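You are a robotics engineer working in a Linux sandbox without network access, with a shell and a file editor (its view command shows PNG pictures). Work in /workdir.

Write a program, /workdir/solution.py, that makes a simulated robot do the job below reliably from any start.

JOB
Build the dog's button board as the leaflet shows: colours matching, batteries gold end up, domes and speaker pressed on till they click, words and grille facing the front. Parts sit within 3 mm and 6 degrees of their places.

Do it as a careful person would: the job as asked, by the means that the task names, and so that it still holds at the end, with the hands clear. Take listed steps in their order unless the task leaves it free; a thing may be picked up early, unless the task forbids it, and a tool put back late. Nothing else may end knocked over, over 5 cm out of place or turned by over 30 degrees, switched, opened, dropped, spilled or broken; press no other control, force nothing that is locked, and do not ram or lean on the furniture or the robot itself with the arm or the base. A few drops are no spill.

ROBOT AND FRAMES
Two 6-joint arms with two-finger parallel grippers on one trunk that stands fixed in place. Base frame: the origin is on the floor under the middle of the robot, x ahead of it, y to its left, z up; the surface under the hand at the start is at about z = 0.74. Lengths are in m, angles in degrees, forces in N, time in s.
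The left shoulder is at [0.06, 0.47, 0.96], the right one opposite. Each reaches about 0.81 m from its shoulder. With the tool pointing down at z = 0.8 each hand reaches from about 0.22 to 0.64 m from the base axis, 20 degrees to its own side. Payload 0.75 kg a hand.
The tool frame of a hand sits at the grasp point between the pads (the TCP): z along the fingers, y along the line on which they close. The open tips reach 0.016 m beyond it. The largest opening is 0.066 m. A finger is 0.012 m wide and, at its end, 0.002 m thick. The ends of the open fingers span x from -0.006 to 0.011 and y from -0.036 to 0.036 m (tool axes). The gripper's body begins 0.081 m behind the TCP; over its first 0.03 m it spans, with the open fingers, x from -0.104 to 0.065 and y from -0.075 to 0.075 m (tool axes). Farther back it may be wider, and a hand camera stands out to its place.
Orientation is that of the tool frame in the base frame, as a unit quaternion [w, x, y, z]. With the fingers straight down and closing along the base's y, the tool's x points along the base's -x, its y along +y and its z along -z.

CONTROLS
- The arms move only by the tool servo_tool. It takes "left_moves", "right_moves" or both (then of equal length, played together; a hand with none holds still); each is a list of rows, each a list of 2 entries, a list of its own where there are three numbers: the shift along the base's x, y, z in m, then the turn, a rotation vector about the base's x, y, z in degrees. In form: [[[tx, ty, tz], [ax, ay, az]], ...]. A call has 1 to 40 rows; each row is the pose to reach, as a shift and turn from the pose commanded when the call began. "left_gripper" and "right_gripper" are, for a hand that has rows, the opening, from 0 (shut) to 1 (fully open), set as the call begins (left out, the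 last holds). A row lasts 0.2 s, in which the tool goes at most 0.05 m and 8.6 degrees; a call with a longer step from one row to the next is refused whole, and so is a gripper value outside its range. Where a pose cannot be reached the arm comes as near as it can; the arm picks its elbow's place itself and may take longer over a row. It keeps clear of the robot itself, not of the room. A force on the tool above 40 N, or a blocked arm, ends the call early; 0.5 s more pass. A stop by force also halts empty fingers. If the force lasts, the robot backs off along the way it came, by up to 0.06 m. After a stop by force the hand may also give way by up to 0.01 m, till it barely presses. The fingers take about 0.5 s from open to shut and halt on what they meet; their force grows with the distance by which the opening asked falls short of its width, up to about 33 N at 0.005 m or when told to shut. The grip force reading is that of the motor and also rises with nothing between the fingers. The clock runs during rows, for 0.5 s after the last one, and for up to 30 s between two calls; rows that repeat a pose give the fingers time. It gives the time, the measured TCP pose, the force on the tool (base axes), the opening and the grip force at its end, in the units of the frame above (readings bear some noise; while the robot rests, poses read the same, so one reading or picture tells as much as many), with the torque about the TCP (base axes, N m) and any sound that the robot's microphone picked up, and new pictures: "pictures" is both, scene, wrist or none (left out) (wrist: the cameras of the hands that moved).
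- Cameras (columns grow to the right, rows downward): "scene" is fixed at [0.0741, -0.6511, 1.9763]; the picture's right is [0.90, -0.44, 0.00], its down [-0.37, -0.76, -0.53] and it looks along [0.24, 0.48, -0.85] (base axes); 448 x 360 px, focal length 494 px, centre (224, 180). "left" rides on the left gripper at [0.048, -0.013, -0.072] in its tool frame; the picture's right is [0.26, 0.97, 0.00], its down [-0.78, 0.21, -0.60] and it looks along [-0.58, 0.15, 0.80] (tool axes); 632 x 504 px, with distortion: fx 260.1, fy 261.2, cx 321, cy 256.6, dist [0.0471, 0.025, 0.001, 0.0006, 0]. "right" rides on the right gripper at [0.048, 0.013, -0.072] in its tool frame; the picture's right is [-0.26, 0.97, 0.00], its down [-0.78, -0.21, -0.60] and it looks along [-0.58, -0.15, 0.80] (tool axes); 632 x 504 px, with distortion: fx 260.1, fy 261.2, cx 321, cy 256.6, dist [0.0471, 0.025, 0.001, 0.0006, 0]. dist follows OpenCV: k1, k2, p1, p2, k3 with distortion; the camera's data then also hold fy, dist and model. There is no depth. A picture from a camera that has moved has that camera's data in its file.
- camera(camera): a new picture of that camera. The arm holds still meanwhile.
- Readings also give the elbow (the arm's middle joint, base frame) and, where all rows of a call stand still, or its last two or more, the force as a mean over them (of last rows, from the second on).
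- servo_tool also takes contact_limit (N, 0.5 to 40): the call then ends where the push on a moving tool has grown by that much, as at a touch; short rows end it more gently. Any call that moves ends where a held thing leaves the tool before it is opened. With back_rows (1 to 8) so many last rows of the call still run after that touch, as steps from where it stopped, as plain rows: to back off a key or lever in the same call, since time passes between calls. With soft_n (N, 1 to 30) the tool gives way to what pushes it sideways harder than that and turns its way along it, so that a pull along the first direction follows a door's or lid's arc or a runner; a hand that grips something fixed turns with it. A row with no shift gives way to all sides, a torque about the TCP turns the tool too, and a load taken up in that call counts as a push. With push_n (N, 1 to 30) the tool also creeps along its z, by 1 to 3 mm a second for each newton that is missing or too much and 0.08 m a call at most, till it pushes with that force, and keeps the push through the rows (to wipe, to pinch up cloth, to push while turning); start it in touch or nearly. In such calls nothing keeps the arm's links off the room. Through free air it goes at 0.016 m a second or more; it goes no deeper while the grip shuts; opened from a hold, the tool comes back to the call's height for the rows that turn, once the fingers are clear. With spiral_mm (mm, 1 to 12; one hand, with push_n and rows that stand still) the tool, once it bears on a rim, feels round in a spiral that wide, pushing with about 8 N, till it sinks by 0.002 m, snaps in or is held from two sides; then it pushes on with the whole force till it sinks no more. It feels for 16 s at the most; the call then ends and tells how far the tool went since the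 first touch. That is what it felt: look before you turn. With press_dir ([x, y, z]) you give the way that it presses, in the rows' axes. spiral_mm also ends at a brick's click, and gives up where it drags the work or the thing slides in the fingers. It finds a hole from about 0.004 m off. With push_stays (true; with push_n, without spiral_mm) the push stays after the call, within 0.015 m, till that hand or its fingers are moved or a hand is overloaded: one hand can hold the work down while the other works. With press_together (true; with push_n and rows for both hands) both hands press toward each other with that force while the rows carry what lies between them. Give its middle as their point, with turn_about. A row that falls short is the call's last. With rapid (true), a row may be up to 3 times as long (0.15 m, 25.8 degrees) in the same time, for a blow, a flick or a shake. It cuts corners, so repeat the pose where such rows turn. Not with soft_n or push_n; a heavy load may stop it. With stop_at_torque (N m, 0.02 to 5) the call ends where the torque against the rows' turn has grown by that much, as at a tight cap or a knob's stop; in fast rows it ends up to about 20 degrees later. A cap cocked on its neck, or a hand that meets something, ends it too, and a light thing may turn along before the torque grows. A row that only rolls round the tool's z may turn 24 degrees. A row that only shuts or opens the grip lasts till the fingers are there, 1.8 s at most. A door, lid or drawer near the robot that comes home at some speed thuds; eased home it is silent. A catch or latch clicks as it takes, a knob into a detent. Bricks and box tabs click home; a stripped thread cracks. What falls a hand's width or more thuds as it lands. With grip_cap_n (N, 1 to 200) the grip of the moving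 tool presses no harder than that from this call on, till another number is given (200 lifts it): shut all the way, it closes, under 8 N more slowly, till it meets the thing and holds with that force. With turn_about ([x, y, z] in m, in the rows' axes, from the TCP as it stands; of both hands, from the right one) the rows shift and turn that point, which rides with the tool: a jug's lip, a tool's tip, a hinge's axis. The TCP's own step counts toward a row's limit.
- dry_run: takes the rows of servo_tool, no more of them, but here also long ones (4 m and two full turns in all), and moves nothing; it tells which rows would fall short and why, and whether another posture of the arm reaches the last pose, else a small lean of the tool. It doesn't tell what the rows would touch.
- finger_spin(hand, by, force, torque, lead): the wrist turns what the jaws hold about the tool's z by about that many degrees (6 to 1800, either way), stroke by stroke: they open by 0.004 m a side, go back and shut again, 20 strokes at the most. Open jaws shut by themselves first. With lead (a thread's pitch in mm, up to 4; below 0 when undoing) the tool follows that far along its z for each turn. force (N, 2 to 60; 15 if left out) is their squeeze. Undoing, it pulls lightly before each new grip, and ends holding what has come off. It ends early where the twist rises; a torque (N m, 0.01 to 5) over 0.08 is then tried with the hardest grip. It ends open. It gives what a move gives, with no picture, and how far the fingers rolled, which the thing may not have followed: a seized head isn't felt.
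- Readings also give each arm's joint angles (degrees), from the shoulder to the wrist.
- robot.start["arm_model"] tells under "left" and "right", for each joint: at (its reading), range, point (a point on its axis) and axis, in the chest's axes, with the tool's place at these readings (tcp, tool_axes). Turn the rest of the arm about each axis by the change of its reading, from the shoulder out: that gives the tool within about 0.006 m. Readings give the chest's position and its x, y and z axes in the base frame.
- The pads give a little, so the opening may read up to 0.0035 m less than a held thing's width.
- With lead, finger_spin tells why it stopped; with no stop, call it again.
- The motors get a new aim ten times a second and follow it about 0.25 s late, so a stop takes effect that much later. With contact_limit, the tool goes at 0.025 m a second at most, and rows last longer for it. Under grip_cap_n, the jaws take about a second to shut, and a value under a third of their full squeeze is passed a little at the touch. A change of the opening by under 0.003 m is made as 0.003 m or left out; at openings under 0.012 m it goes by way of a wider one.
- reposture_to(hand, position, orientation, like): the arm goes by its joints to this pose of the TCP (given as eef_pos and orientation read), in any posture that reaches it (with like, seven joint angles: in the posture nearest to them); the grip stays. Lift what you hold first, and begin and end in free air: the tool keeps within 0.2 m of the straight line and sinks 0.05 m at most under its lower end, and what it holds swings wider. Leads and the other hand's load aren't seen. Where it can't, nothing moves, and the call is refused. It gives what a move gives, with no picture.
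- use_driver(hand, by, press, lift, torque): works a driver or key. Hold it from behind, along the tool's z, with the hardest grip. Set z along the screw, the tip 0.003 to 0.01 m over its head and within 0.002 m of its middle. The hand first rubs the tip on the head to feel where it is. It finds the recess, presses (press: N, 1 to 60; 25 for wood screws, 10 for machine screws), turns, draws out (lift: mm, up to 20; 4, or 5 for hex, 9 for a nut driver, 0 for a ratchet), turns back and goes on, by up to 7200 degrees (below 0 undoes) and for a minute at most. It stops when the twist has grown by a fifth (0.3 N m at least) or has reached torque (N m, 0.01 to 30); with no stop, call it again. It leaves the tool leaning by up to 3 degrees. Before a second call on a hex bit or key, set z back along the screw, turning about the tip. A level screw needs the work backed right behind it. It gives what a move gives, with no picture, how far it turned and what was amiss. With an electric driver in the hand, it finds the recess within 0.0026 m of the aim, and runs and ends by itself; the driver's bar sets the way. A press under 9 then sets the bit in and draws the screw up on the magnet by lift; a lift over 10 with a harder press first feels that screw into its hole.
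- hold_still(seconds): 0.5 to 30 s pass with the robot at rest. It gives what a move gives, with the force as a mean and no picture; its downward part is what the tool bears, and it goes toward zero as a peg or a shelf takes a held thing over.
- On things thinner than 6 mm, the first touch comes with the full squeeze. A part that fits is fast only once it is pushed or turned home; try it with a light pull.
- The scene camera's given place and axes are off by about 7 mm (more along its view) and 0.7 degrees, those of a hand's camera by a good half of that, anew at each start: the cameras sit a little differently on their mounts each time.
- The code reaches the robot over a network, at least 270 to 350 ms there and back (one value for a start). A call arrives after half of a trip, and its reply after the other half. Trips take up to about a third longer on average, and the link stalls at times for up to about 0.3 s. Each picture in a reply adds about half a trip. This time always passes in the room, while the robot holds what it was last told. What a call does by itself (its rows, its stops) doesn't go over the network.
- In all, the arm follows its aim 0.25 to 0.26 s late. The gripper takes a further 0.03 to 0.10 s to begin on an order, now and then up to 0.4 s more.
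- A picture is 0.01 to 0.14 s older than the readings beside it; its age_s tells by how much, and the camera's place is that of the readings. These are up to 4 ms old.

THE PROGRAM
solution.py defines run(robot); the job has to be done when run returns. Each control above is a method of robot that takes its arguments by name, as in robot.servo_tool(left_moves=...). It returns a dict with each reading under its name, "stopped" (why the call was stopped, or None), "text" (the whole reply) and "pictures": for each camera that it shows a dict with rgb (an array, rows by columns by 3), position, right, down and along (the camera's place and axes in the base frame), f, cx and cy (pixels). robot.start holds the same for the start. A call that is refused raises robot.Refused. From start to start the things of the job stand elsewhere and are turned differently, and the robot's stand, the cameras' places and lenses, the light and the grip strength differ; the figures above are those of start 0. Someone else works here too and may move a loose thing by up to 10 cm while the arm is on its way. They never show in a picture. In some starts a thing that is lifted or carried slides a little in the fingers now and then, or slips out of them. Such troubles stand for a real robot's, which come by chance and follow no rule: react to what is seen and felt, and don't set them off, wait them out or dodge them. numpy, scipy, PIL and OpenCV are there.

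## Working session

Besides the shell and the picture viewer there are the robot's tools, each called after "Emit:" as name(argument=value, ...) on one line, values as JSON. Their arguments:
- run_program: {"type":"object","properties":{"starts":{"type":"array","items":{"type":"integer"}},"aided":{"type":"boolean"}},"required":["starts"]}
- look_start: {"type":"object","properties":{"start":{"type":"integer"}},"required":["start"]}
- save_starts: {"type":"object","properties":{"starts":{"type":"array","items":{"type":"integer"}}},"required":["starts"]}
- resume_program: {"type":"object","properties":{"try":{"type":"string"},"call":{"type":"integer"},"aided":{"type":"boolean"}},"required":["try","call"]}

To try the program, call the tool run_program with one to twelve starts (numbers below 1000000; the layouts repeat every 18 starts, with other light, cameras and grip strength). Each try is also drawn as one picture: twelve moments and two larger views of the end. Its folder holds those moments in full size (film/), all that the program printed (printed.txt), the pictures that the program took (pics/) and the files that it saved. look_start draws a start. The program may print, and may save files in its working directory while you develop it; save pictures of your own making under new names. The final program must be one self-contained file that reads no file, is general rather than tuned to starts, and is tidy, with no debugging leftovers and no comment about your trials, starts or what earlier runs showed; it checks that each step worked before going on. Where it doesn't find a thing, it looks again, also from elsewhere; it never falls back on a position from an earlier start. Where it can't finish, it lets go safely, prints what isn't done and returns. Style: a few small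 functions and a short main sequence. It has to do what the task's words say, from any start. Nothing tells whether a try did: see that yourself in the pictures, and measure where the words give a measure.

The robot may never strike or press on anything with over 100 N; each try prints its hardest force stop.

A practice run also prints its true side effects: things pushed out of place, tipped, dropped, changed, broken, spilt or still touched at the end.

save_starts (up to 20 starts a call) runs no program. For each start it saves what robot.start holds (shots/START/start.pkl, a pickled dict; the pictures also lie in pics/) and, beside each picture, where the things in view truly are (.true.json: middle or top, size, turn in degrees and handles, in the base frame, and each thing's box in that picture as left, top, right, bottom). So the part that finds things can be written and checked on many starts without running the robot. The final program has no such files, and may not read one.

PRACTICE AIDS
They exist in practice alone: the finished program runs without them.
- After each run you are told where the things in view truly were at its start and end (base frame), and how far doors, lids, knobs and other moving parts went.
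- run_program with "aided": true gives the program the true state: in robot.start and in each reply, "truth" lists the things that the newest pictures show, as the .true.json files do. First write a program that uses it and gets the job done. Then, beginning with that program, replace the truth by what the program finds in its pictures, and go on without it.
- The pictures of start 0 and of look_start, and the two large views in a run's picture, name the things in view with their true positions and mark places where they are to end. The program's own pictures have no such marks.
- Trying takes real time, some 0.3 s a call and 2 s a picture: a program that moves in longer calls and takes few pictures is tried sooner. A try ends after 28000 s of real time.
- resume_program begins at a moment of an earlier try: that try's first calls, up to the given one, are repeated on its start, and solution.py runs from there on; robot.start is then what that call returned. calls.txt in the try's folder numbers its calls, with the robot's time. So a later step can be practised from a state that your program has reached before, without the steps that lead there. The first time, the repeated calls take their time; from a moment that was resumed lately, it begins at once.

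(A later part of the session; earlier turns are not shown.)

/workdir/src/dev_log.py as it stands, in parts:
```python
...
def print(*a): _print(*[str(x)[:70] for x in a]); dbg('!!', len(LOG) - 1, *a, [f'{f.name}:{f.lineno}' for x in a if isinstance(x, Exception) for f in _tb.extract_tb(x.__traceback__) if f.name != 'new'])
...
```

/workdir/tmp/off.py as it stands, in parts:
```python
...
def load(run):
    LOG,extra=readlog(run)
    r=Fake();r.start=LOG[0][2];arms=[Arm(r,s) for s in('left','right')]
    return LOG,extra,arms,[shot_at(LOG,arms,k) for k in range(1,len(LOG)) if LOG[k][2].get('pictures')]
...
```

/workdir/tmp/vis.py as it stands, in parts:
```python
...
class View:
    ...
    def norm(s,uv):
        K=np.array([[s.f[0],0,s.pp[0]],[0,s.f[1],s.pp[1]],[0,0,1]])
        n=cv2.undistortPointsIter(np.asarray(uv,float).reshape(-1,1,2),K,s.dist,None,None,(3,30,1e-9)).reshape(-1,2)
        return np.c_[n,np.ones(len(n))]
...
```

Emit:
run_program(starts=[4,12], aided=true)

```text
start 4: the program ran to its end; ended at 1560 s after 946 calls; force stops 0; side effects: none; picture: runs/022_start4/film.png
truly, at the start (base frame, m): button board middle [0.57, 0.09, 0.749], turned -90.0 degrees; red button base middle [0.649, 0.306, 0.75], turned -81.0 degrees; short battery middle [0.359, 0.004, 0.753], turned -69.0 degrees; yellow button base middle [0.457, 0.412, 0.75], turned -82.0 degrees; short battery middle [0.622, 0.391, 0.753], turned 49.0 degrees; blue button base middle [0.54, 0.294, 0.75], turned -134.0 degrees; short battery middle [0.47, 0.251, 0.753], turned -18.0 degrees; green button base middle [0.454, 0.332, 0.75], turned 12.0 degrees; short battery middle [0.359, -0.177, 0.753], turned 64.0 degrees; orange button base middle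 [0.555, 0.423, 0.75], turned 41.0 degrees; short battery middle [0.361, -0.085, 0.753], turned 78.0 degrees; purple button base middle [0.736, 0.412, 0.75], turned -12.0 degrees; short battery middle [0.384, 0.253, 0.753], turned -90.0 degrees; red dome middle [0.45, -0.22, 0.751], turned -51.0 degrees; yellow dome middle [0.662, -0.219, 0.751], turned -109.0 degrees; blue dome middle [0.484, -0.084, 0.751], turned -91.0 degrees
truly, at the end (base frame, m): button board middle [0.562, 0.125, 0.749], turned -100.0 degrees; red button base middle [0.593, 0.199, 0.761], turned -90.0 degrees; yellow button base middle [0.58, 0.122, 0.761], turned 159.0 degrees; blue button base middle [0.566, 0.046, 0.761], turned -130.0 degrees; green button base middle [0.515, 0.212, 0.761], turned 24.0 degrees; orange button base middle [0.502, 0.136, 0.761], turned 114.0 degrees; purple button base middle [0.489, 0.057, 0.761], turned -64.0 degrees; red dome middle [0.593, 0.199, 0.778], turned -99.0 degrees; yellow dome middle [0.58, 0.122, 0.778], turned -98.0 degrees; blue dome middle [0.566, 0.046, 0.778], turned -100.0 degrees; green dome middle [0.515, 0.212, 0.778], turned -99.0 degrees; orange dome middle [0.502, 0.136, 0.778], turned -100.0 degrees; purple dome middle [0.489, 0.057, 0.778], turned -99.0 degrees; little speaker middle [0.409, -0.119, 0.763], turned -89.0 degrees; forked post middle [0.525, 0.507, 0.796], turned -92.0 degrees; forked post middle [0.525, 0.567, 0.796], turned -84.0 degrees
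the yellow base is not where it was
Stopped, as not every speaker could be fitted. Not fitted: {'base': 0, 'battery': 0, 'dome': 0, 'speaker': 1}
fitted [6, 6, 6, 0] calls 947

start 12: the program ran to its end; ended at 1753 s after 1072 calls; force stops 3, the hardest at 40 N; side effects: none; picture: runs/022_start12/film.png
truly, at the start (base frame, m): button board middle [0.52, 0.14, 0.749], turned -90.0 degrees; red button base middle [0.542, 0.5, 0.75], turned 96.0 degrees; short battery middle [0.508, 0.353, 0.753], turned -68.0 degrees; yellow button base middle [0.44, 0.312, 0.75], turned -85.0 degrees; short battery middle [0.406, 0.455, 0.753], turned -20.0 degrees; blue button base middle [0.695, 0.412, 0.75], turned 125.0 degrees; short battery middle [0.39, 0.063, 0.753], turned -85.0 degrees; green button base middle [0.579, 0.34, 0.75], turned -82.0 degrees; short battery middle [0.384, 0.314, 0.753], turned 180.0 degrees; orange button base middle [0.395, 0.526, 0.75], turned 87.0 degrees; short battery middle [0.305, 0.008, 0.753], turned 140.0 degrees; purple button base middle [0.528, 0.415, 0.75], turned 1.0 degrees; short battery middle [0.326, 0.096, 0.748], turned -89.0 degrees; red dome middle [0.431, -0.152, 0.751], turned -81.0 degrees; yellow dome middle [0.61, -0.141, 0.751], turned -137.0 degrees; blue dome middle [0.435, -0.066, 0.751], turned -92.0 degrees
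truly, at the end (base frame, m): button board middle [0.519, 0.14, 0.749], turned -90.0 degrees; red button base middle [0.536, 0.219, 0.761], turned -22.0 degrees; yellow button base middle [0.536, 0.141, 0.761], turned -84.0 degrees; blue button base middle [0.537, 0.063, 0.761], turned 135.0 degrees; green button base middle [0.458, 0.219, 0.761], turned -102.0 degrees; orange button base middle [0.459, 0.141, 0.761], turned 146.0 degrees; purple button base middle [0.459, 0.062, 0.761], turned -39.0 degrees; red dome middle [0.536, 0.219, 0.778], turned -88.0 degrees; yellow dome middle [0.536, 0.141, 0.778], turned -90.0 degrees; blue dome middle [0.537, 0.063, 0.778], turned -90.0 degrees; green dome middle [0.458, 0.219, 0.778], turned -90.0 degrees; orange dome middle [0.459, 0.141, 0.778], turned -90.0 degrees; purple dome middle [0.459, 0.062, 0.778], turned -89.0 degrees; little speaker middle [0.597, 0.141, 0.774], turned -90.0 degrees; forked post middle [0.475, 0.557, 0.796], turned -92.0 degrees; forked post middle [0.475, 0.617, 0.796], turned -84.0 degrees
the white speaker is not where it was
fitted [6, 6, 6, 1] calls 1073
```

```bash
cd /workdir; grep -h -E "##|!!|RIM|RECARRY|REPLAN|measure|push|FEEL|BOARDLOST" runs/022_start4/dbg.txt | cut -c1-210 | grep -v -A7 "review" | head -150
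```

```text
## 74 blue base out left (530,304) az-50 t35 J3 108 -> (580,22) az-39 t35 J3 51 FINAL 3.1 lean 0.0 cpu 41
    push 103 [9] went [-1.9 -0.3 -0.1] [ 0.3 -0.  -0.3] Fz [11.5, 3.0] F [19.5 -0.6 11.5] 
    measure 111 blue base True [-1.   1.1  1.4 -0.4 -0.6 -0. ] None true [586.  13. 761.] [-122.0] board [569.  91. 749.] [-90.0]
## 111 purple base out left (724,422) az-10 t30 J3 54 -> (501,23) az-50 t30 J3 71 FINAL 2.5 lean 0.0 cpu 42
    push 138 [9] went [-0.7 -0.2 -0.9] [-0.1 -0.1 -0.2] Fz [10.9, 6.9] F [12.6  0.5 10.9] 
    measure 145 purple base True [-0.8  1.   2.8 -0.2 -0.2 -0. ] None true [499.  23. 763.] [-55.0] board [562.  96. 750.] [-93.0]
## 145 yellow base out left (448,418) az0 t15 J3 124 -> (575,103) az-33 t15 J3 45 FINAL 2.2 lean 0.0 cpu 43
!! 147 the yellow base is not where it was ['fit_all:1509', 'advance:1460', 'transfer:1393', 'pick:1270']
## 158 yellow base out left (459,486) az30 t25 J3 127 -> (576,128) az-40 t25 J3 68 FINAL 2.7 lean 0.0 cpu 45
    push 184 [9] went [-0.8  0.1 -0.6] [0.1 0.1 0.2] Fz [13.2, 8.0] F [ 9.7  0.3 13.2] 
    measure 192 yellow base True [-1.   0.3  1.2 -0.8 -0.6  0. ] None true [581. 122. 761.] [159.0] board [564. 125. 749.] [-100.0]
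## 192 orange base out left (550,427) az-50 t-10 J3 75 -> (504,143) az21 t-10 J3 51 FINAL 2.0 lean 0.0 cpu 46
    push 218 [9] went [-0.1  0.  -0.3] [-0.  0. -0.] Fz [14.3, 7.4] F [10.5 -0.8 14.3] 
    measure 226 orange base True [ 1.  -0.5  1.4  0.6 -0.3 -0. ] None true [506. 135. 761.] [112.0] board [564. 125. 749.] [-100.0]
## 226 red base out left (644,312) az-20 t10 J3 52 -> (590,205) az-29 t10 J3 58 FINAL 1.8 lean 0.0 cpu 46
    push 248 [9] went [-0.5  0.1 -0.7] [ 0.   0.1 -0. ] Fz [12.6, 7.6] F [ 4.2  0.4 12.6] 
    measure 256 red base True [-0.5  0.5  1.1  0.9  1.5  0. ] None true [596. 199. 761.] [-90.0] board [564. 125. 749.] [-100.0]
## 256 green base out left (404,439) az-10 t0 J3 123 -> (514,216) az-39 t0 J3 74 FINAL 1.7 lean 0.0 cpu 47
    push 281 [9] went [-0.3  0.1 -0.5] [-0.  0. -0.] Fz [16.8, 9.1] F [10.1  0.5 16.8] 
    measure 289 green base True [-0.5  0.3  0.8 -0.1 -0.6 -0. ] None true [518. 212. 761.] [23.0] board [564. 125. 749.] [-100.0]
    measure 294 blue base True [ 0.1 -0.3 -0.5 -0.3  0.4 -0. ] None true [568.  45. 761.] [-130.0] board [564. 125. 749.] [-100.0]
    measure 294 purple base True [ 0.2 -0.5 -0.1 -0.9 -0.7  0. ] None true [491.  59. 761.] [-63.0] board [564. 125. 749.] [-100.0]
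    measure 294 yellow base True [-0.1  0.2 -0.5 -0.2  0.2  0. ] None true [581. 122. 761.] [159.0] board [564. 125. 749.] [-100.0]
    measure 294 orange base True [ 1.7 -0.4  0.2 -0.  -0.9 -0. ] None true [506. 135. 761.] [112.0] board [564. 125. 749.] [-100.0]
    measure 294 red base True [ 0.9 -0.1 -0.5 -0.1  0.9 -0. ] None true [596. 199. 761.] [-90.0] board [564. 125. 749.] [-100.0]
    measure 294 green base True [-1.2  0.1  2.3  0.2 -0.5 -0. ] None true [518. 212. 761.] [23.0] board [564. 125. 749.] [-100.0]
## 294 gold battery out right (354,-175) az20 t30 J3 125 -> (484,60) az51 t30 J3 45 FINAL 3.1 lean 0.0 cpu 50
    push 322 [9] went [-0.4  0.  -0.4] [-0.1 -0.1  0.1] Fz [12.2, 7.4] F [12.9 -0.2 12.2] 
    measure 330 gold battery True [ 0.4  0.2 -0.1  0.1  0.3 -0. ] None true [491.  58. 768.] [89.0] board [564. 125. 749.] [-100.0]
## 330 gold battery out left (357,-81) az-30 t20 J3 53 -> (497,141) az-39 t20 J3 88 FINAL 2.2 lean 0.0 cpu 51
    push 360 [9] went [-0.7  0.1  0.1] [-0.  -0.  -0.1] Fz [13.6, 9.3] F [12.5 -0.7 13.6] 
    measure 368 gold battery True [ 2.5 -0.2 -0.6 -1.  -2.7  0. ] None true [505. 136. 768.] [72.0] board [564. 125. 749.] [-100.0]
## 368 gold battery out left (379,255) az-40 t0 J3 113 -> (514,217) az-29 t0 J3 74 FINAL 1.7 lean 0.0 cpu 53
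    push 396 [9] went [-0.6  0.1  0.1] [-0.  -0.2  0.1] Fz [11.4, 8.2] F [ 9.3 -0.1 11.4] 
    measure 404 gold battery True [ 0.2 -0.   0.2 -0.3 -0.9  0. ] None true [518. 213. 768.] [-79.0] board [564. 125. 749.] [-100.0]
## 404 gold battery out left (473,319) az-20 t5 J3 104 -> (590,205) az-29 t5 J3 49 FINAL 1.7 lean 0.0 cpu 54
    push 434 [9] went [-1.1 -0.1  0.3] [0.  0.  0.3] Fz [11.6, 11.0] F [-0.3 -0.5 11.6] 
    measure 442 gold battery True [ 1.6  0.1  0.1 -0.7 -1.  -0. ] None true [596. 199. 768.] [-41.0] board [564. 125. 749.] [-100.0]
## 442 gold battery out left (611,399) az-10 t15 J3 80 -> (575,129) az-39 t15 J3 54 FINAL 1.9 lean 0.0 cpu 55
    push 473 [9] went [-0.7  0.1  0.2] [-0.2 -0.2  0.1] Fz [13.8, 9.0] F [16.6  0.3 13.8] 
    measure 481 gold battery True [ 1.1 -1.3 -0.8  0.2 -0.7 -0. ] None true [581. 121. 768.] [26.0] board [564. 125. 749.] [-100.0]
## 481 gold battery out left (354,10) az-60 t25 J3 93 -> (561,53) az-39 t25 J3 54 FINAL 2.2 lean 0.0 cpu 56
    push 511 [9] went [-0.9  0.   0. ] [ 0. -0. -0.] Fz [13.0, 6.5] F [18.1  0.2 13. ] 
    measure 519 gold battery True [ 1.2 -0.9 -0.9  0.8  0.3 -0. ] None true [567.  44. 768.] [-49.0] board [564. 125. 749.] [-100.0]
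    measure 524 gold battery True [ 0.2 -0.2  0.3  0.7  0.9 -0. ] None true [491.  58. 768.] [89.0] board [564. 125. 749.] [-100.0]
    measure 524 gold battery True [ 1.9  0.1 -0.1 -1.8 -2.   0. ] None true [505. 136. 768.] [72.0] board [564. 125. 749.] [-100.0]
    measure 524 gold battery True [-0.1  0.5 -0.7 -1.6  0.3 -0. ] None true [517. 213. 768.] [-79.0] board [564. 125. 749.] [-100.0]
    measure 524 gold battery True [ 1.2  0.1  0.6 -2.2 -0.1 -0. ] None true [596. 199. 768.] [-41.0] board [564. 125. 749.] [-100.0]
    measure 524 gold battery True [ 0.3 -0.5  0.3  1.  -1.5 -0. ] None true [581. 121. 768.] [26.0] board [564. 125. 749.] [-100.0]
    measure 524 gold battery True [ 0.  -0.6  0.3  0.9  0.4 -0. ] None true [567.  44. 768.] [-49.0] board [564. 125. 749.] [-100.0]
## 524 blue dome out left (481,-72) az-80 t40 J3 48 -> (563,57) az-89 t40 J3 48 FINAL 3.9 lean 0.0 cpu 60
    push 555 [9, 14, 19, 23, 27] went [-0.8  0.6 -1.1] [ 0.7 -0.1  0.2] Fz [14.0, 15.8, 7.8] F [16.7  1.4 15.8] 
    measure 563 blue dome True [-0.1 -0.   1.4 -0.9 -0.4  0. ] None true [568.  45. 778.] [-100.0] board [564. 125. 749.] [-100.0]
## 563 yellow dome out right (662,-220) az21 t25 J3 52 -> (499,-67) az10 t25 J3 70 stage 8.9 lean 0.0 cpu 63
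## 595 yellow dome out left (501,-60) az-60 t35 J3 47 -> (571,132) az-39 t35 J3 81 FINAL 3.1 lean 0.0 cpu 66
    push 622 [9, 14, 19, 23, 27] went [-2.1  0.9 -0.6] [ 0.4 -0.1 -0.2] Fz [13.5, 15.3, 19.2, 8.6] F [20.1  1.8 19.2] 
    measure 630 yellow dome True [ 0.6 -0.1  0.7  0.8  0.4 -0. ] None true [581. 122. 778.] [-98.0] board [564. 125. 749.] [-100.0]
## 630 orange dome out right (560,-92) az36 t15 J3 47 -> (501,-73) az40 t15 J3 64 stage 8.6 lean 0.0 cpu 69
## 661 orange dome out left (500,-67) az-60 t35 J3 45 -> (495,146) az-59 t35 J3 99 FINAL 3.5 lean 0.0 cpu 71
    push 690 [9, 14, 19, 23, 27] went [-1.9 -0.1 -0.8] [ 0.4 -0.1 -0.3] Fz [12.1, 16.9, 17.8, 6.4] F [11.4 -0.7 17.8] 
    measure 698 orange dome True [-0.   0.2  2.1 -1.9 -0.7 -1.5] None 
## 698 red dome out right (448,-214) az120 t5 J3 91 -> (481,-71) az40 t5 J3 55 stage 8.6 lean 0.0 cpu 73
## 729 red dome out left (479,-66) az-70 t35 J3 50 -> (583,209) az-39 t35 J3 89 FINAL 3.3 lean 0.0 cpu 75
    push 759 [9, 14, 19, 23, 27] went [-1.7 -0.3 -0.2] [-0.2  0.2  0.3] Fz [11.3, 13.9, 15.5, 5.9] F [18.6  1.7 15.5] 
    measure 767 red dome True [ 0.7 -0.   1.  -1.3 -0.5 -0. ] None true [594. 200. 778.] [-99.0] board [563. 126. 749.] [-100.0]
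## 767 green dome out right (572,-181) az57 t5 J3 49 -> (481,-71) az30 t5 J3 54 stage 8.6 lean 0.0 cpu 76
## 798 green dome out left (479,-66) az-70 t35 J3 50 -> (508,224) az-69 t35 J3 102 FINAL 3.5 lean 0.0 cpu 77
    push 825 [9, 14, 19, 23, 27] went [-0.7  0.2 -0.2] [-0.1  0.2  0.5] Fz [14.6, 7.3] F [ 7.3  1.1 14.6] 
    measure 833 green dome True [ 0.5 -0.2  0.9 -3.6 -1.3 -2.5] None true [517. 214. 778.] [-99.0] board [563. 126. 749.] [-100.0]
## 833 purple dome out right (644,-97) az36 t35 J3 45 -> (482,60) az51 t35 J3 54 FINAL 3.1 lean 0.0 cpu 77
    push 865 [9, 14, 19, 23, 27] went [-1.9 -0.8 -1.1] [-0.1 -0.2  0.2] Fz [11.7, 12.9, 18.1, 19.2, 27.2, 7.2] F [22.6  0.  27.2] 
    measure 873 purple dome True [ 0.9  0.1 -0.4  0.5 -2.2  1.5] None 
    measure 879 blue dome True [ 1.1  0.  -0.1 -0.   0.3  0. ] None true [566.  46. 778.] [-100.0] board [562. 125. 749.] [-100.0]
    measure 879 yellow dome True [ 1.4 -0.2  0.6  0.5  2.  -0. ] None true [580. 122. 778.] [-98.0] board [562. 125. 749.] [-100.0]
    measure 879 orange dome True [ 0.3  0.6  0.5 -0.7 -0.1  0. ] None 
    measure 879 red dome True [ 0.4  0.3  0.7 -0.3 -0.7 -0. ] None true [593. 199. 778.] [-99.0] board [562. 125. 749.] [-100.0]
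    measure 879 green dome True [-0.5  0.3  0.9 -1.5  0.4  0. ] None true [515. 212. 778.] [-99.0] board [562. 125. 749.] [-100.0]
    measure 879 purple dome True [-0.1 -1.5 -0.1  0.7 -0.6  1.5] None 
!! 945 Stopped, as not every speaker could be fitted. Not fitted: {'base': 0, 'battery': 0, 'dome': 0, 'speaker': 1} []
```

View /workdir/runs/022_start4/film.png

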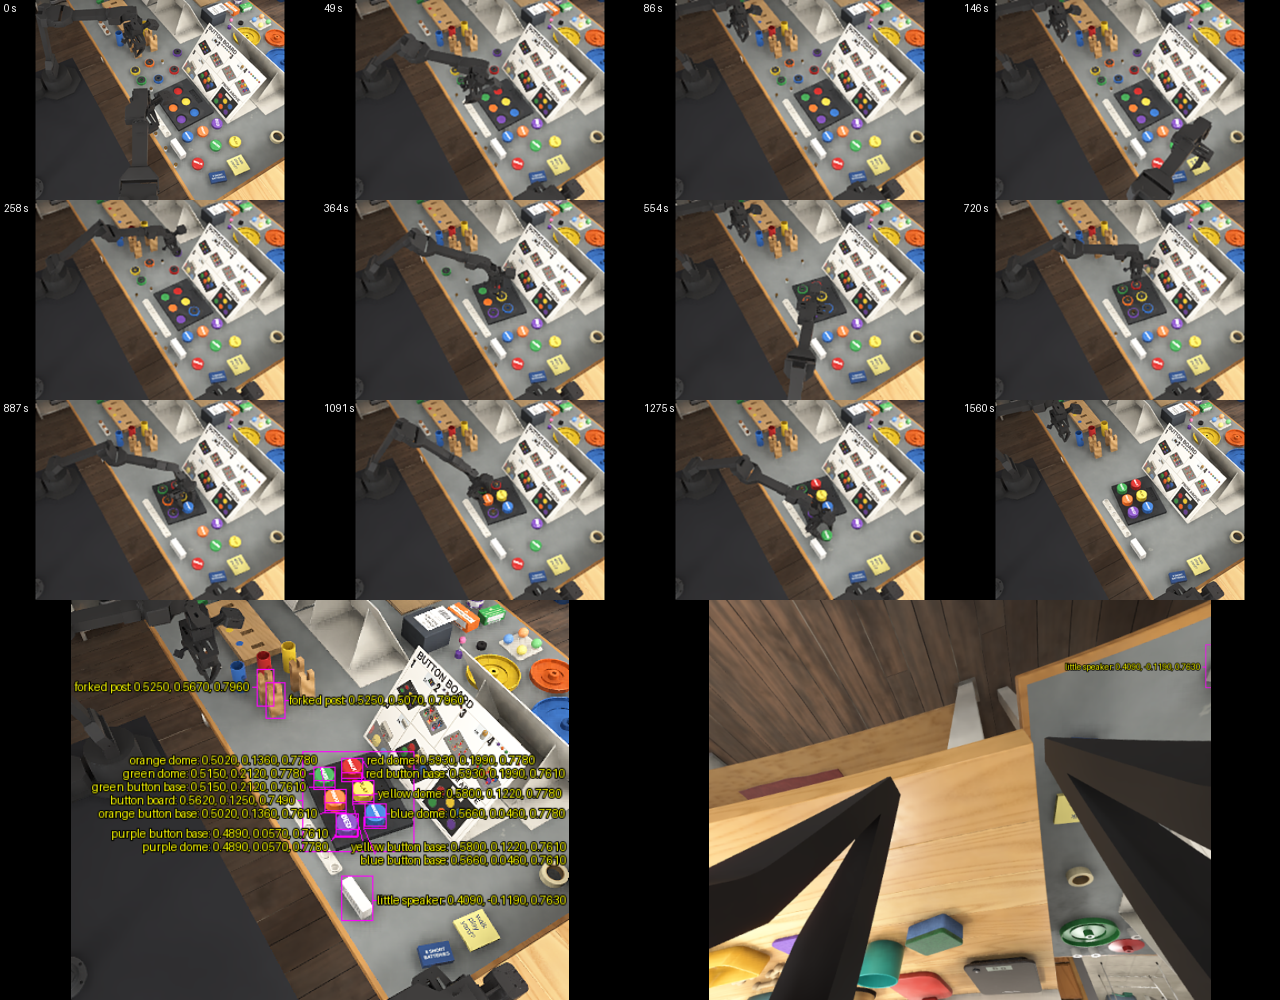

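```bash
cd /workdir && sed -n '/^## 111/,/^## 192/p' runs/022_start4/dbg.txt | cut -c1-330; sed -n '/review 8[0-9][0-9] dome/,$p' runs/022_start4/dbg.txt | grep -v "fit \|word\|measure" | cut -c1-250; python3 - <<'EOF'
import pickle,numpy as np
LOG,extra=pickle.load(open('runs/022_start4/log.pkl','rb'))
last={}
for k,(n,kw,o) in enumerate(LOG[:420]):
    if o.get('pictures') and o.get('truth'):
        for t in o['truth']:
            if 'battery' in t['name']: continue
            c=np.array(t['centre'])*1000
            if t['name'] in last and np.linalg.norm(c-last[t['name']][1])>3: print(last[t['name']][0],k,t['name'],last[t['name']][1],c)
            last[t['name']]=k,c
for k in range(136,160):
    n,kw,o=LOG[k];print(k,n,o['clock'],o['left_eef_pos'],o['left_opening'],o['left_force'],o.get('heard'),len(kw.get('left_moves',[])))
EOF
```

```text
## 111 purple base out left (724,422) az-10 t30 J3 54 -> (501,23) az-50 t30 J3 71 FINAL 2.5 lean 0.0 cpu 42
    fit 113 purple base [89.] [-0.3 -0.   0.   0.   0.   0. ]
    descend 122 True J3 54.0 [-1.  -2.2 25.2] [-0.3 -0.9 20.5] [-0.6 -1.  18.9] [-0.3  0.8 13.7] [ 0.5  0.5 10.3] [-0.6  0.6  5.1] [-0.3  0.6  2.4] [-0.1  0.7 -0.3] rot [ 0.6 -0.2  0.1] Fz 1.6 open 65.9
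    fit 125 purple base [83.] [ 0.7 -0.1  0.7 -0.8 -1.5  0. ]
    fit 127 purple base [67.] [-0.6  0.8  0.2  0.1 -0.4  0. ]
    fit 127 board [77.] [0.  0.3 0.2 0.  0.  0.2]
    descend 137 True J3 69.0 [-1.4 -1.9 23.4] [-0.2 -1.2 19.9] [-0.2 -0.3 16.7] [-0.7  0.3 12. ] [-1.8  1.6  5.1] [0.8 1.8 4.6] [0.2 0.9 0.6] [ 0.2  0.7 -3.8] [ 0.2  1.  -5.8] [ 0.5  0.9 -6.1] rot [-0.2 -0.4  0.3] Fz 5.7 open 52.8
    push 138 [9] went [-0.7 -0.2 -0.9] [-0.1 -0.1 -0.2] Fz [10.9, 6.9] F [12.6  0.5 10.9] 
    PUT 139 purple base {'grope': False} [-0.2  0.7 -0.1] [-0.3 -0.5  0.1]
    fit 145 board [58.] [-5.5  4.7  1.1  0.   0.  -3.2]
    fit 145 purple base [77.] [-0.8  1.   2.8 -0.2 -0.2 -0. ]
    measure 145 purple base True [-0.8  1.   2.8 -0.2 -0.2 -0. ] None true [499.  23. 763.] [-55.0] board [562.  96. 750.] [-93.0]
   => fitted True None
## 145 yellow base out left (448,418) az0 t15 J3 124 -> (575,103) az-33 t15 J3 45 FINAL 2.2 lean 0.0 cpu 43
    fit 147 yellow base [0.] [0. 0. 0. 0. 0. 0.]
!! 147 the yellow base is not where it was ['fit_all:1509', 'advance:1460', 'transfer:1393', 'pick:1270']
  update 158 4 [6, 6, 6, 1] [] cpu 45
## 158 yellow base out left (459,486) az30 t25 J3 127 -> (576,128) az-40 t25 J3 68 FINAL 2.7 lean 0.0 cpu 45
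    fit 160 yellow base [89.] [1.2 1.7 0.  0.  0.  0. ]
    descend 168 True J3 127.0 [-1.1  0.9 22.5] [-0.6  1.3 19.6] [ 0.5 -0.8 14.5] [-0.6 -1.5 10.6] [ 0.3 -1.4  7.2] [-0.1 -0.1  2.9] [-0.   0.9  0.4] rot [ 0.2 -0.3  0.2] Fz 1.5 open 65.8
    fit 171 yellow base [92.] [ 2.2  1.3  1.8  0.9 -1.6  0. ]
    fit 173 yellow base [78.] [-0.4  0.6  0.5 -0.3 -0.5  0. ]
    fit 173 board [91.] [-1.9  2.5  0.   0.   0.   0.1]
    descend 183 True J3 67.0 [-1.2 -1.  26.3] [-1.4 -0.9 22.1] [ 0.   0.6 18.2] [ 0.6  1.2 14.2] [-0.1  1.3 10.4] [-0.1  0.   6. ] [ 0.4 -0.3  2.1] [-0.1 -0.5 -1.7] [-0.4 -0.3 -5.3] [ 0.  -0.3 -6.4] rot [-0.2 -0.1  0.2] Fz 4.6 open 52.6
    push 184 [9] went [-0.8  0.1 -0.6] [0.1 0.1 0.2] Fz [13.2, 8.0] F [ 9.7  0.3 13.2] 
    PUT 185 yellow base {'grope': False} [-0.8 -0.1  0.1] [-0.1 -0.   0.4]
    fit 192 board [85. 96.] [-0.2 -0.1  0.8  0.   0.   0.2]
    fit 192 yellow base [97. 97.] [-1.   0.3  1.2 -0.8 -0.6  0. ]
    measure 192 yellow base True [-1.   0.3  1.2 -0.8 -0.6  0. ] None true [581. 122. 761.] [159.0] board [564. 125. 749.] [-100.0]
   => fitted True None
## 192 orange base out left (550,427) az-50 t-10 J3 75 -> (504,143) az21 t-10 J3 51 FINAL 2.0 lean 0.0 cpu 46
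  review 873 dome
    grille 881 False [-1. -0.  0.] [0. 0. 1.]
    grille 883 True [1. 0. 0.] [0. 0. 1.]
  update 892 4 [6, 6, 6, 0] [] cpu 81
  update 941 24 [6, 6, 6, 1] [] cpu 87
    grille 943 False [-1. -0.  0.] [0. 0. 1.]
    grille 945 True [1. 0. 0.] [0. 0. 1.]
!! 945 Stopped, as not every speaker could be fitted. Not fitted: {'base': 0, 'battery': 0, 'dome': 0, 'speaker': 1} []
77 89 blue button base [540. 294. 750.] [537. 294. 778.]
89 91 blue button base [537. 294. 778.] [590.   9. 799.]
91 109 blue button base [590.   9. 799.] [586.  13. 761.]
113 125 purple button base [736. 412. 750.] [732. 412. 770.]
125 127 purple button base [732. 412. 770.] [510.  13. 797.]
127 144 button board [569.  91. 749.] [562.  96. 750.]
127 144 blue button base [586.  13. 761.] [576.  18. 762.]
127 144 purple button base [510.  13. 797.] [499.  23. 763.]
144 147 button board [562.  96. 750.] [564. 125. 749.]
144 147 yellow button base [457. 412. 750.] [472. 482. 750.]
144 147 blue button base [576.  18. 762.] [568.  45. 761.]
144 147 green button base [454. 332. 750.] [410. 434. 750.]
144 147 purple button base [499.  23. 763.] [493.  58. 761.]
160 171 yellow button base [472. 482. 750.] [471. 485. 780.]
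171 173 yellow button base [471. 485. 780.] [587. 117. 802.]
173 190 yellow button base [587. 117. 802.] [581. 122. 761.]
194 205 orange button base [555. 423. 750.] [551. 424. 773.]
205 207 orange button base [551. 424. 773.] [506. 135. 800.]
207 224 orange button base [506. 135. 800.] [506. 135. 761.]
228 238 red button base [649. 306. 750.] [646. 308. 771.]
238 240 red button base [646. 308. 771.] [597. 199. 791.]
240 254 red button base [597. 199. 791.] [596. 199. 761.]
258 269 green button base [410. 434. 750.] [407. 434. 778.]
269 271 green button base [407. 434. 778.] [520. 211. 802.]
271 287 green button base [520. 211. 802.] [518. 212. 761.]
136 reposture_to 280.7 [0.5027, 0.0098, 0.784] 0.0528 [1.2, -0.8, 3.4] None 0
137 reposture_to 281.8 [0.5028, 0.0096, 0.7837] 0.0528 [-3.1, 4.2, 5.7] None 0
138 servo_tool 283.2 [0.5023, 0.0098, 0.7825] 0.0528 [9.2, -8.6, 10.9] None 3
139 reposture_to 284.2 [0.5022, 0.01, 0.7828] 0.0528 [-1.0, 0.2, 6.9] None 0
140 reposture_to 285.3 [0.5022, 0.0101, 0.7829] 0.0528 [1.0, -1.0, 4.7] None 0
141 servo_tool 286.7 [0.5062, 0.0134, 0.7833] 0.0654 [6.7, -3.3, 3.9] None 3
142 servo_tool 288.5 [0.4969, 0.0225, 0.7837] 0.0659 [6.8, -7.3, -14.6] None 5
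143 servo_tool 289.7 [0.4969, 0.0224, 0.7842] 0.0659 [5.4, -7.4, -14.1] None 2
144 servo_tool 291.3 [0.4971, 0.0222, 0.7851] 0.0659 [10.5, -11.6, -12.5] None 4
145 servo_tool 293.3 [0.4854, 0.0527, 0.7858] 0.0658 [4.1, -4.6, -0.7] None 8
146 servo_tool 296.9 [0.4467, 0.4371, 0.7689] 0.0658 [8.2, -1.1, -4.0] None 13
147 servo_tool 298.6 [0.448, 0.4373, 0.7689] 0.0658 [6.2, -1.6, -1.6] None 4
148 reposture_to 299.8 [0.4471, 0.4374, 0.7688] 0.0658 [1.5, -0.5, -1.4] None 0
149 servo_tool 301.2 [0.447, 0.4374, 0.7688] 0.0658 [2.3, -0.2, -0.9] None 3
150 servo_tool 303.0 [0.4435, 0.4377, 0.8093] 0.0658 [-2.4, -0.2, -4.7] None 5
151 servo_tool 305.1 [0.4196, 0.415, 0.906] 0.0658 [7.4, -0.5, -2.4] None 6
152 servo_tool 306.6 [0.4189, 0.4154, 0.9053] 0.0658 [3.0, 0.2, 0.0] None 4
153 servo_tool 309.7 [0.4046, 0.367, 0.8777] 0.0658 [-7.1, 2.3, 0.0] None 10
154 servo_tool 311.3 [0.4045, 0.3665, 0.8782] 0.0658 [-5.4, 1.3, -1.3] None 4
155 servo_tool 314.3 [0.5033, 0.4027, 0.8912] 0.0658 [-8.8, 1.3, -0.4] None 10
156 servo_tool 315.9 [0.5037, 0.4031, 0.8914] 0.0658 [0.5, -0.9, 0.8] None 4
157 servo_tool 318.9 [0.4222, 0.4666, 0.8795] 0.0658 [7.7, 0.3, -1.4] None 10
158 servo_tool 320.6 [0.4218, 0.4671, 0.8796] 0.0658 [1.3, -0.7, -1.9] None 4
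159 servo_tool 326.2 [0.4731, 0.472, 0.8125] 0.0658 [0.8, 0.9, 2.8] None 15
```

```bash
cd /workdir && grep -h -E "##|!!|RIM|RECARRY|REPLAN|push|FEEL|BOARDLOST|False" runs/022_start12/dbg.txt | cut -c1-230 | grep -v "grope': False" | head -120; grep -c RIM runs/022_start*/dbg.txt
```

```text
## 74 blue base out left (691,410) az-50 t25 J3 47 -> (531,60) az-40 t25 J3 65 FINAL 2.5 lean 0.0 cpu 35
    push 102 [9] went [-0.4  0.  -0.4] [-0.1  0.1 -0. ] Fz [13.4, 5.0] F [12.8  0.4 13.4] 
## 110 red base out left (540,495) az90 t15 J3 86 -> (534,215) az-30 t15 J3 85 FINAL 2.4 lean 0.0 cpu 36
    push 135 [9] went [-0.6  0.1 -0.7] [ 0. -0.  0.] Fz [12.1, 8.0] F [ 5.8  0.6 12.1] 
## 143 orange base out left (392,517) az-100 t-15 J3 127 -> (461,133) az-40 t-15 J3 48 FINAL 2.1 lean 0.0 cpu 37
    push 168 [9] went [-0.2 -0.1 -0.9] [-0.1  0.1 -0.2] Fz [16.3, 10.1] F [11.4  0.1 16.3] 
## 176 yellow base out left (438,308) az-40 t5 J3 110 -> (535,135) az-40 t5 J3 54 FINAL 1.8 lean 0.0 cpu 37
    push 202 [9] went [-0.2  0.3 -1.1] [-0.1  0.   0.1] Fz [14.5, 8.8] F [13.8  0.8 14.5] 
## 210 purple base out left (528,411) az-10 t0 J3 89 -> (458,57) az-50 t0 J3 49 FINAL 1.7 lean 0.0 cpu 38
    push 236 [9] went [-0.1  0.2 -1. ] [-0.3 -0.   0.1] Fz [14.4, 7.0] F [18.1 -0.3 14.4] 
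## 244 green base out left (579,335) az-10 t0 J3 67 -> (459,213) az-30 t0 J3 88 FINAL 1.7 lean 0.0 cpu 39
    push 270 [9] went [-0.2  0.5 -1.1] [-0.1 -0.1  0.5] Fz [13.7, 10.7] F [ 8.6  2.2 13.7] 
## 283 gold battery out left (312,93) az1 t40 J3 109 -> (446,219) az160 t-50 J3 128 FINAL 3.9 lean 0.0 cpu 42
    descend 312 False J3 129.0 [-0.7  1.5 25.7] [-0.4 -0.1 21.8] [-0.2 -0.4 17.9] [-0.5 -0.2 14.5] [ 0.1  0.2 10.2] [-0.2  0.2  6.9] [-0.5  0.2  2.1] [-1.1 -0.  -1.9] [-0.8  0.5 -5.4] [-1.6  0.2 -9. ] [ -1.4   0.6 -12. ] [ -0.7   
    push 313 [9] went [-0.2 -0.1  0.3] [-0.2 -0.1  0.3] Fz [11.1, 7.5] F [ 6.2  0.5 11.1] 
## 321 gold battery out left (389,60) az-10 t0 J3 71 -> (458,135) az-40 t0 J3 73 FINAL 1.8 lean 0.0 cpu 43
    descend 350 False J3 73.0 [-1.8  0.1 18. ] [-0.4 -0.3 16.6] [ 0.1 -0.1 12.8] [-0.4  0.1  8.4] [-0.1 -0.1  4.2] [ 0.1 -0.1  0.6] [ 0.1  0.1 -3. ] [-0.1 -0.1 -7.6] [ -0.5   0.  -11.4] [ -0.9   0.2 -15.1] [ -0.4   0.2 -15.2] [  0
    push 351 [9] went [-0.  -0.1  0.3] [-0.  -0.1 -0.1] Fz [17.0, 10.6] F [ 3.8 -0.6 17. ] 
## 359 gold battery out left (508,349) az-10 t0 J3 91 -> (537,213) az-30 t0 J3 65 FINAL 1.7 lean 0.0 cpu 45
    push 389 [9] went [-0.1 -0.   0.1] [-0.  -0.1 -0.1] Fz [15.8, 9.1] F [10.8  0.5 15.8] 
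## 397 gold battery out left (383,310) az-30 t0 J3 118 -> (457,57) az-51 t0 J3 49 FINAL 1.7 lean 0.0 cpu 46
    push 424 [9] went [-0.1 -0.3 -0.3] [-0.1  0.2  0.1] Fz [16.2, 3.6] F [12.   0.4 16.2] 
## 432 gold battery out left (406,451) az0 t5 J3 126 -> (535,136) az-31 t5 J3 54 FINAL 1.7 lean 0.0 cpu 47
    push 459 [9] went [-0.3  0.2 -0.8] [-0.1 -0.1 -0. ] Fz [13.3, 8.6] F [10.9 -0.1 13.3] 
## 467 gold battery out left (300,7) az-60 t15 J3 90 -> (532,59) az-40 t15 J3 48 FINAL 1.9 lean 0.0 cpu 48
    descend 496 False J3 48.0 [-0.9  1.3 26.8] [-1.2  1.1 22. ] [-0.3  0.5 18.6] [-0.2 -0.2 14. ] [ 0.2 -0.1 10.2] [ 0.4 -0.2  6.3] [ 0.5 -0.4  2.2] [-0.1 -0.6 -1.3] [-0.3 -0.4 -4.6] [-0.1 -0.3 -9.1] [  0.   -0.3 -12.3] [  0.5  -0
    push 497 [9] went [-0.1 -0.2  0. ] [0. 0. 0.] Fz [14.1, 8.3] F [16.3 -0.1 14.1] 
## 510 yellow dome out right (604,-145) az32 t15 J3 44 -> (385,-13) az40 t15 J3 76 stage 7.9 lean 0.0 cpu 51
    descend 536 False J3 77.0 [-1.5  1.1 26. ] [-0.9  0.4 22.7] [ 0.   0.5 18.8] [-0.3  0.1 14.3] [ 0.1  0.2 10.6] [-0.3  0.1  6.8] [-0.1  0.2  2.7] [ 0.7 -0.8  0.6] [ 1.1 -0.8  0.5] [ 2.1 -1.1 -0.1] rot [ 0.5 -0.8 -0. ] Fz 10.3 o
   => fitted False out
## 541 yellow dome out left (388,-12) az-100 t5 J3 51 -> (534,135) az-61 t5 J3 53 FINAL 2.1 lean 0.0 cpu 53
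    word False 0.0
    word False 0.0
    word False 0.0
    push 570 [9, 14, 19, 23, 27] went [-1.3  0.2 -0.7] [0.1 0.1 0.1] Fz [16.3, 18.4, 9.6] F [ 2.1  0.3 18.4] 
## 578 green dome out right (510,-172) az144 t0 J3 65 -> (387,-10) az70 t0 J3 54 stage 7.3 lean 0.0 cpu 56
    descend 605 False J3 55.0 [-1.5 -1.5 23.6] [-0.8 -1.2 19. ] [-0.2 -0.7 15.8] [ 0.1  0.3 13.3] [0.2 0.5 9.8] [0.2 0.3 6. ] [-0.1  0.7  2.4] [ 0.   0.7 -0.3] [ 0.   0.7 -0.4] [ 0.5  0.7 -0.5] [ 1.2  0.7 -0.8] rot [0.6 0.  0.2] F
   => fitted False out
## 610 green dome out left (385,-12) az-110 t5 J3 50 -> (457,214) az-51 t5 J3 93 FINAL 2.1 lean 0.0 cpu 57
    push 638 [9, 14, 19, 23, 27] went [-0.7  0.2 -0.9] [-0.  -0.1  0. ] Fz [15.9, 20.7, 10.9] F [10.  -0.5 20.7] 
## 646 red dome out right (424,-154) az158 t0 J3 86 -> (387,-10) az70 t0 J3 54 stage 7.2 lean 0.0 cpu 59
    descend 673 False J3 54.0 [-0.9 -0.5 26.2] [-1.  -0.3 21.8] [-1.1 -0.3 16.1] [ 0.8 -0.1 13.4] [-0.5 -0.   7.9] [-0.2  0.2  5. ] [0.6 0.1 1.6] [ 0.5  0.1 -0.4] [ 1.   0.1 -0.5] [ 1.1  0.1 -0.5] [ 2.2  0.1 -0.5] rot [ 0.7 -0.4 -
   => fitted False out
## 678 red dome out left (387,-12) az-110 t5 J3 50 -> (536,213) az-31 t5 J3 72 FINAL 2.0 lean 0.0 cpu 60
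    push 707 [9, 14, 19, 23, 27] went [-1.4  0.7 -1.2] [-0.   0.   0.1] Fz [13.7, 19.6, 21.9, 10.2] F [10.7  1.5 21.9] 
## 715 orange dome out left (506,-47) az-56 t30 J3 43 -> (452,140) az-40 t30 J3 106 FINAL 3.3 lean 0.0 cpu 61
    word False 0.0
    push 741 [9, 14, 19, 23, 27] went [-1.4  0.1 -1.1] [-0.   0.2  0.4] Fz [13.5, 17.8, 8.6] F [ 7.4 -0.1 17.8] 
## 749 blue dome out left (428,-66) az-52 t25 J3 53 -> (531,61) az-50 t25 J3 65 FINAL 2.7 lean 0.0 cpu 61
    word False 0.0
    push 777 [9, 14, 19, 23, 27] went [-1.7  0.9 -2.4] [ 0.3 -0.1 -0.5] Fz [12.5, 16.9, 18.1, 6.8] F [12.5  0.  18.1] 
## 785 purple dome out right (590,-53) az34 t30 J3 48 -> (453,55) az60 t30 J3 58 FINAL 2.5 lean 0.0 cpu 62
    push 815 [9, 14, 19, 23, 27] went [-2.1 -0.6 -1. ] [-0.2 -0.4 -0. ] Fz [12.5, 14.7, 17.2, 6.1] F [ 9.1  0.4 17.2] 
    word False 0.0
    grille 831 False [-0.9  0.4  0. ] [0. 0. 1.]
## 833 white speaker out left (349,-59) az-114 t30 J3 62 -> (594,155) az-90 t30 J3 48 FINAL 3.5 lean 0.0 cpu 64
    descend 859 False J3 49.0 [-1.9  0.6 23.6] [-1.7  0.6 17.1] [-0.  -0.4 13.9] [ 0.6 -0.5 12.2] [ 0.6 -0.4  7.6] [ 0.4 -0.6  3.6] [0.4 0.6 0.1] [ 0.6  0.7 -0.1] [ 0.8  0.6 -0.3] rot [-0.1 -0.2  0.3] Fz 8.3 open 27.2
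    push 860 [6] went [-0.3  0.1 -0.2] [ 0.1 -0.1 -0.1] Fz [12.7, 4.7] F [ 1.3 -1.2 12.7] 
    descend 870 False J3 50.0 [-2.1 -1.2 10.8] [-1.2 -0.5  6.5] [-0.9 -0.5  3.9] [0.7 0.5 2.8] [0.9 0.9 0.1] [ 1.3  1.  -0.2] [ 1.4  1.4 -0.4] rot [-0.3 -0.5  0.4] Fz 13.5 open 27.2
    push 871 [6] went [-0.2 -0.1  0.2] [0. 0. 0.] Fz [12.6, 7.5] F [13.3  2.8 12.6] 
    descend 882 False J3 50.0 [-1.9 -1.1 14.5] [-1.4 -0.3 11. ] [-0.2  0.1  7.8] [0.3 0.1 5.2] [0.2 0.2 0.8] [ 0.3  0.6 -0.1] [ 0.7  0.5 -0.2] [ 1.   0.6 -0.5] rot [-0.2 -0.3  0. ] Fz 12.2 open 27.2
    FEEL 883 {'spiral_mm': 5} went [-7.1  7.4 -1.4] [-1.6 -0.4  0.2] Fz [11.7, 7.3] F [-9.6 -8.7 11.7] 
    push 889 [9, 14, 19, 23, 27] went [-0.7 -0.5 -0.6] [ 0.7 -0.7 -0. ] Fz [13.9, 16.0, 21.3, 24.3, 28.3, 5.7] F [12.6 -3.6 28.3] 
   => fitted False high
## 897 white speaker high left (592,173) az-89 t30 J3 55 -> (593,171) az-90 t30 J3 52 FINAL 3.6 lean 0.0 cpu 65
    descend 907 False J3 48.0 [-1.2  0.3 24.1] [-2.5 -0.1 19. ] [ 0.2 -0.3 16.7] [ 1.4  0.1 13.5] [ 0.2 -0.1  8.2] [ 0.8 -0.   5.3] [ 0.1 -0.   1.6] [0.7 0.3 1.8] [1.4 0.6 1.7] rot [-0.3 -0.6  0.1] Fz 13.3 open 0.0
    push 913 [8, 14, 20, 25, 30, 34] went [-6.4 -3.7  0.1] [0.  1.1 0.1] Fz [14.7, 20.0, 26.4, 31.3, 34.2, 38.3, 9.1] F [-1.2 -1.7 38.3] 
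   => fitted False high
## 927 white speaker high left (595,158) az-92 t33 J3 47 -> (594,156) az-90 t30 J3 48 FINAL 3.7 lean 0.0 cpu 66
    descend 935 False J3 47.0 [-2.   0.5 18.3] [-0.8  0.6 13.2] [-0.4  0.4 11.5] [0.2 0.3 8.5] [0.3 0.3 6.2] [1.3 1.  6.4] [1.5 1.1 6.5] rot [-0.3 -0.6  0.1] Fz 11.8 open 0.0
    push 941 [8, 14, 20, 25, 30, 34] went [-4.1 -1.6 -0.2] [ 0.2  0.8 -0. ] Fz [14.3, 19.1, 23.2, 27.7, 31.5, -1.0, 4.2] F [-10.1  -1.   -1. ] stopped in row 3 (left hand): the force on the tool passed its limit at 40 N (th
   => fitted False high
## 955 white speaker high left (594,159) az-91 t33 J3 47 -> (593,156) az-90 t30 J3 48 FINAL 3.8 lean 0.0 cpu 67
    descend 963 False J3 48.0 [-1.1  0.4 21.7] [-2.3 -0.1 14.3] [ 0.5 -0.3 11.7] [ 0.8  0.1 10. ] [ 0.2 -0.1  6.6] [1.5 0.7 6.8] [1.9 1.  6.9] rot [-0.4 -0.8  0.1] Fz 15.0 open 0.0
    push 968 [8, 14, 20, 25, 30, 34] went [-2.7 -2.  -0.3] [-0.2  0.3 -0. ] Fz [13.6, 19.5, 26.2, 30.2, -0.2, 5.3] F [-9.5  0.  -0.2] stopped in row 2 (left hand): the force on the tool passed its limit at 40 N (th
   => fitted False high
## 982 white speaker high left (595,170) az-91 t27 J3 49 -> (593,172) az-90 t30 J3 51 FINAL 3.5 lean 0.0 cpu 67
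    descend 990 False J3 56.0 [-1.3  0.5 20.1] [-1.3  0.9 16. ] [-0.9 -0.1 11.1] [ 0.2 -0.1  9.8] [0.7 0.1 7.3] [ 2.  -0.1  7.1] [2.3 0.  7. ] rot [-0.7 -0.6  0.2] Fz 16.3 open 0.0
    push 995 [8, 14, 20, 25, 30, 34] went [-2.3 -1.4  0.1] [-0.2  0.2  0.1] Fz [14.3, 19.2, 23.0, 29.5, 0.6, 3.5] F [-6.3  0.5  0.6] stopped in row 3 (left hand): the force on the tool passed its limit at 40 N (th
   => fitted False out
## 1009 white speaker out left (594,168) az-91 t26 J3 51 -> (593,171) az-90 t30 J3 51 FINAL 3.6 lean 0.0 cpu 68
!! 1011 the white speaker is not where it was ['fit_all:1509', 'advance:1460', 'transfer:1393', 'pick:1270']
## 1024 white speaker out left (589,172) az90 t-24 J3 58 -> (593,161) az90 t-30 J3 49 FINAL 3.6 lean 0.0 cpu 70
    push 1052 [9, 14, 19, 23, 27] went [-0.8 -0.1 -1.6] [ 0.3 -0.2  0.2] Fz [13.9, 14.3, 5.3] F [17.3  1.  14.3] 
    word False 0.0
runs/022_start12/dbg.txt:2
runs/022_start4/dbg.txt:0
```

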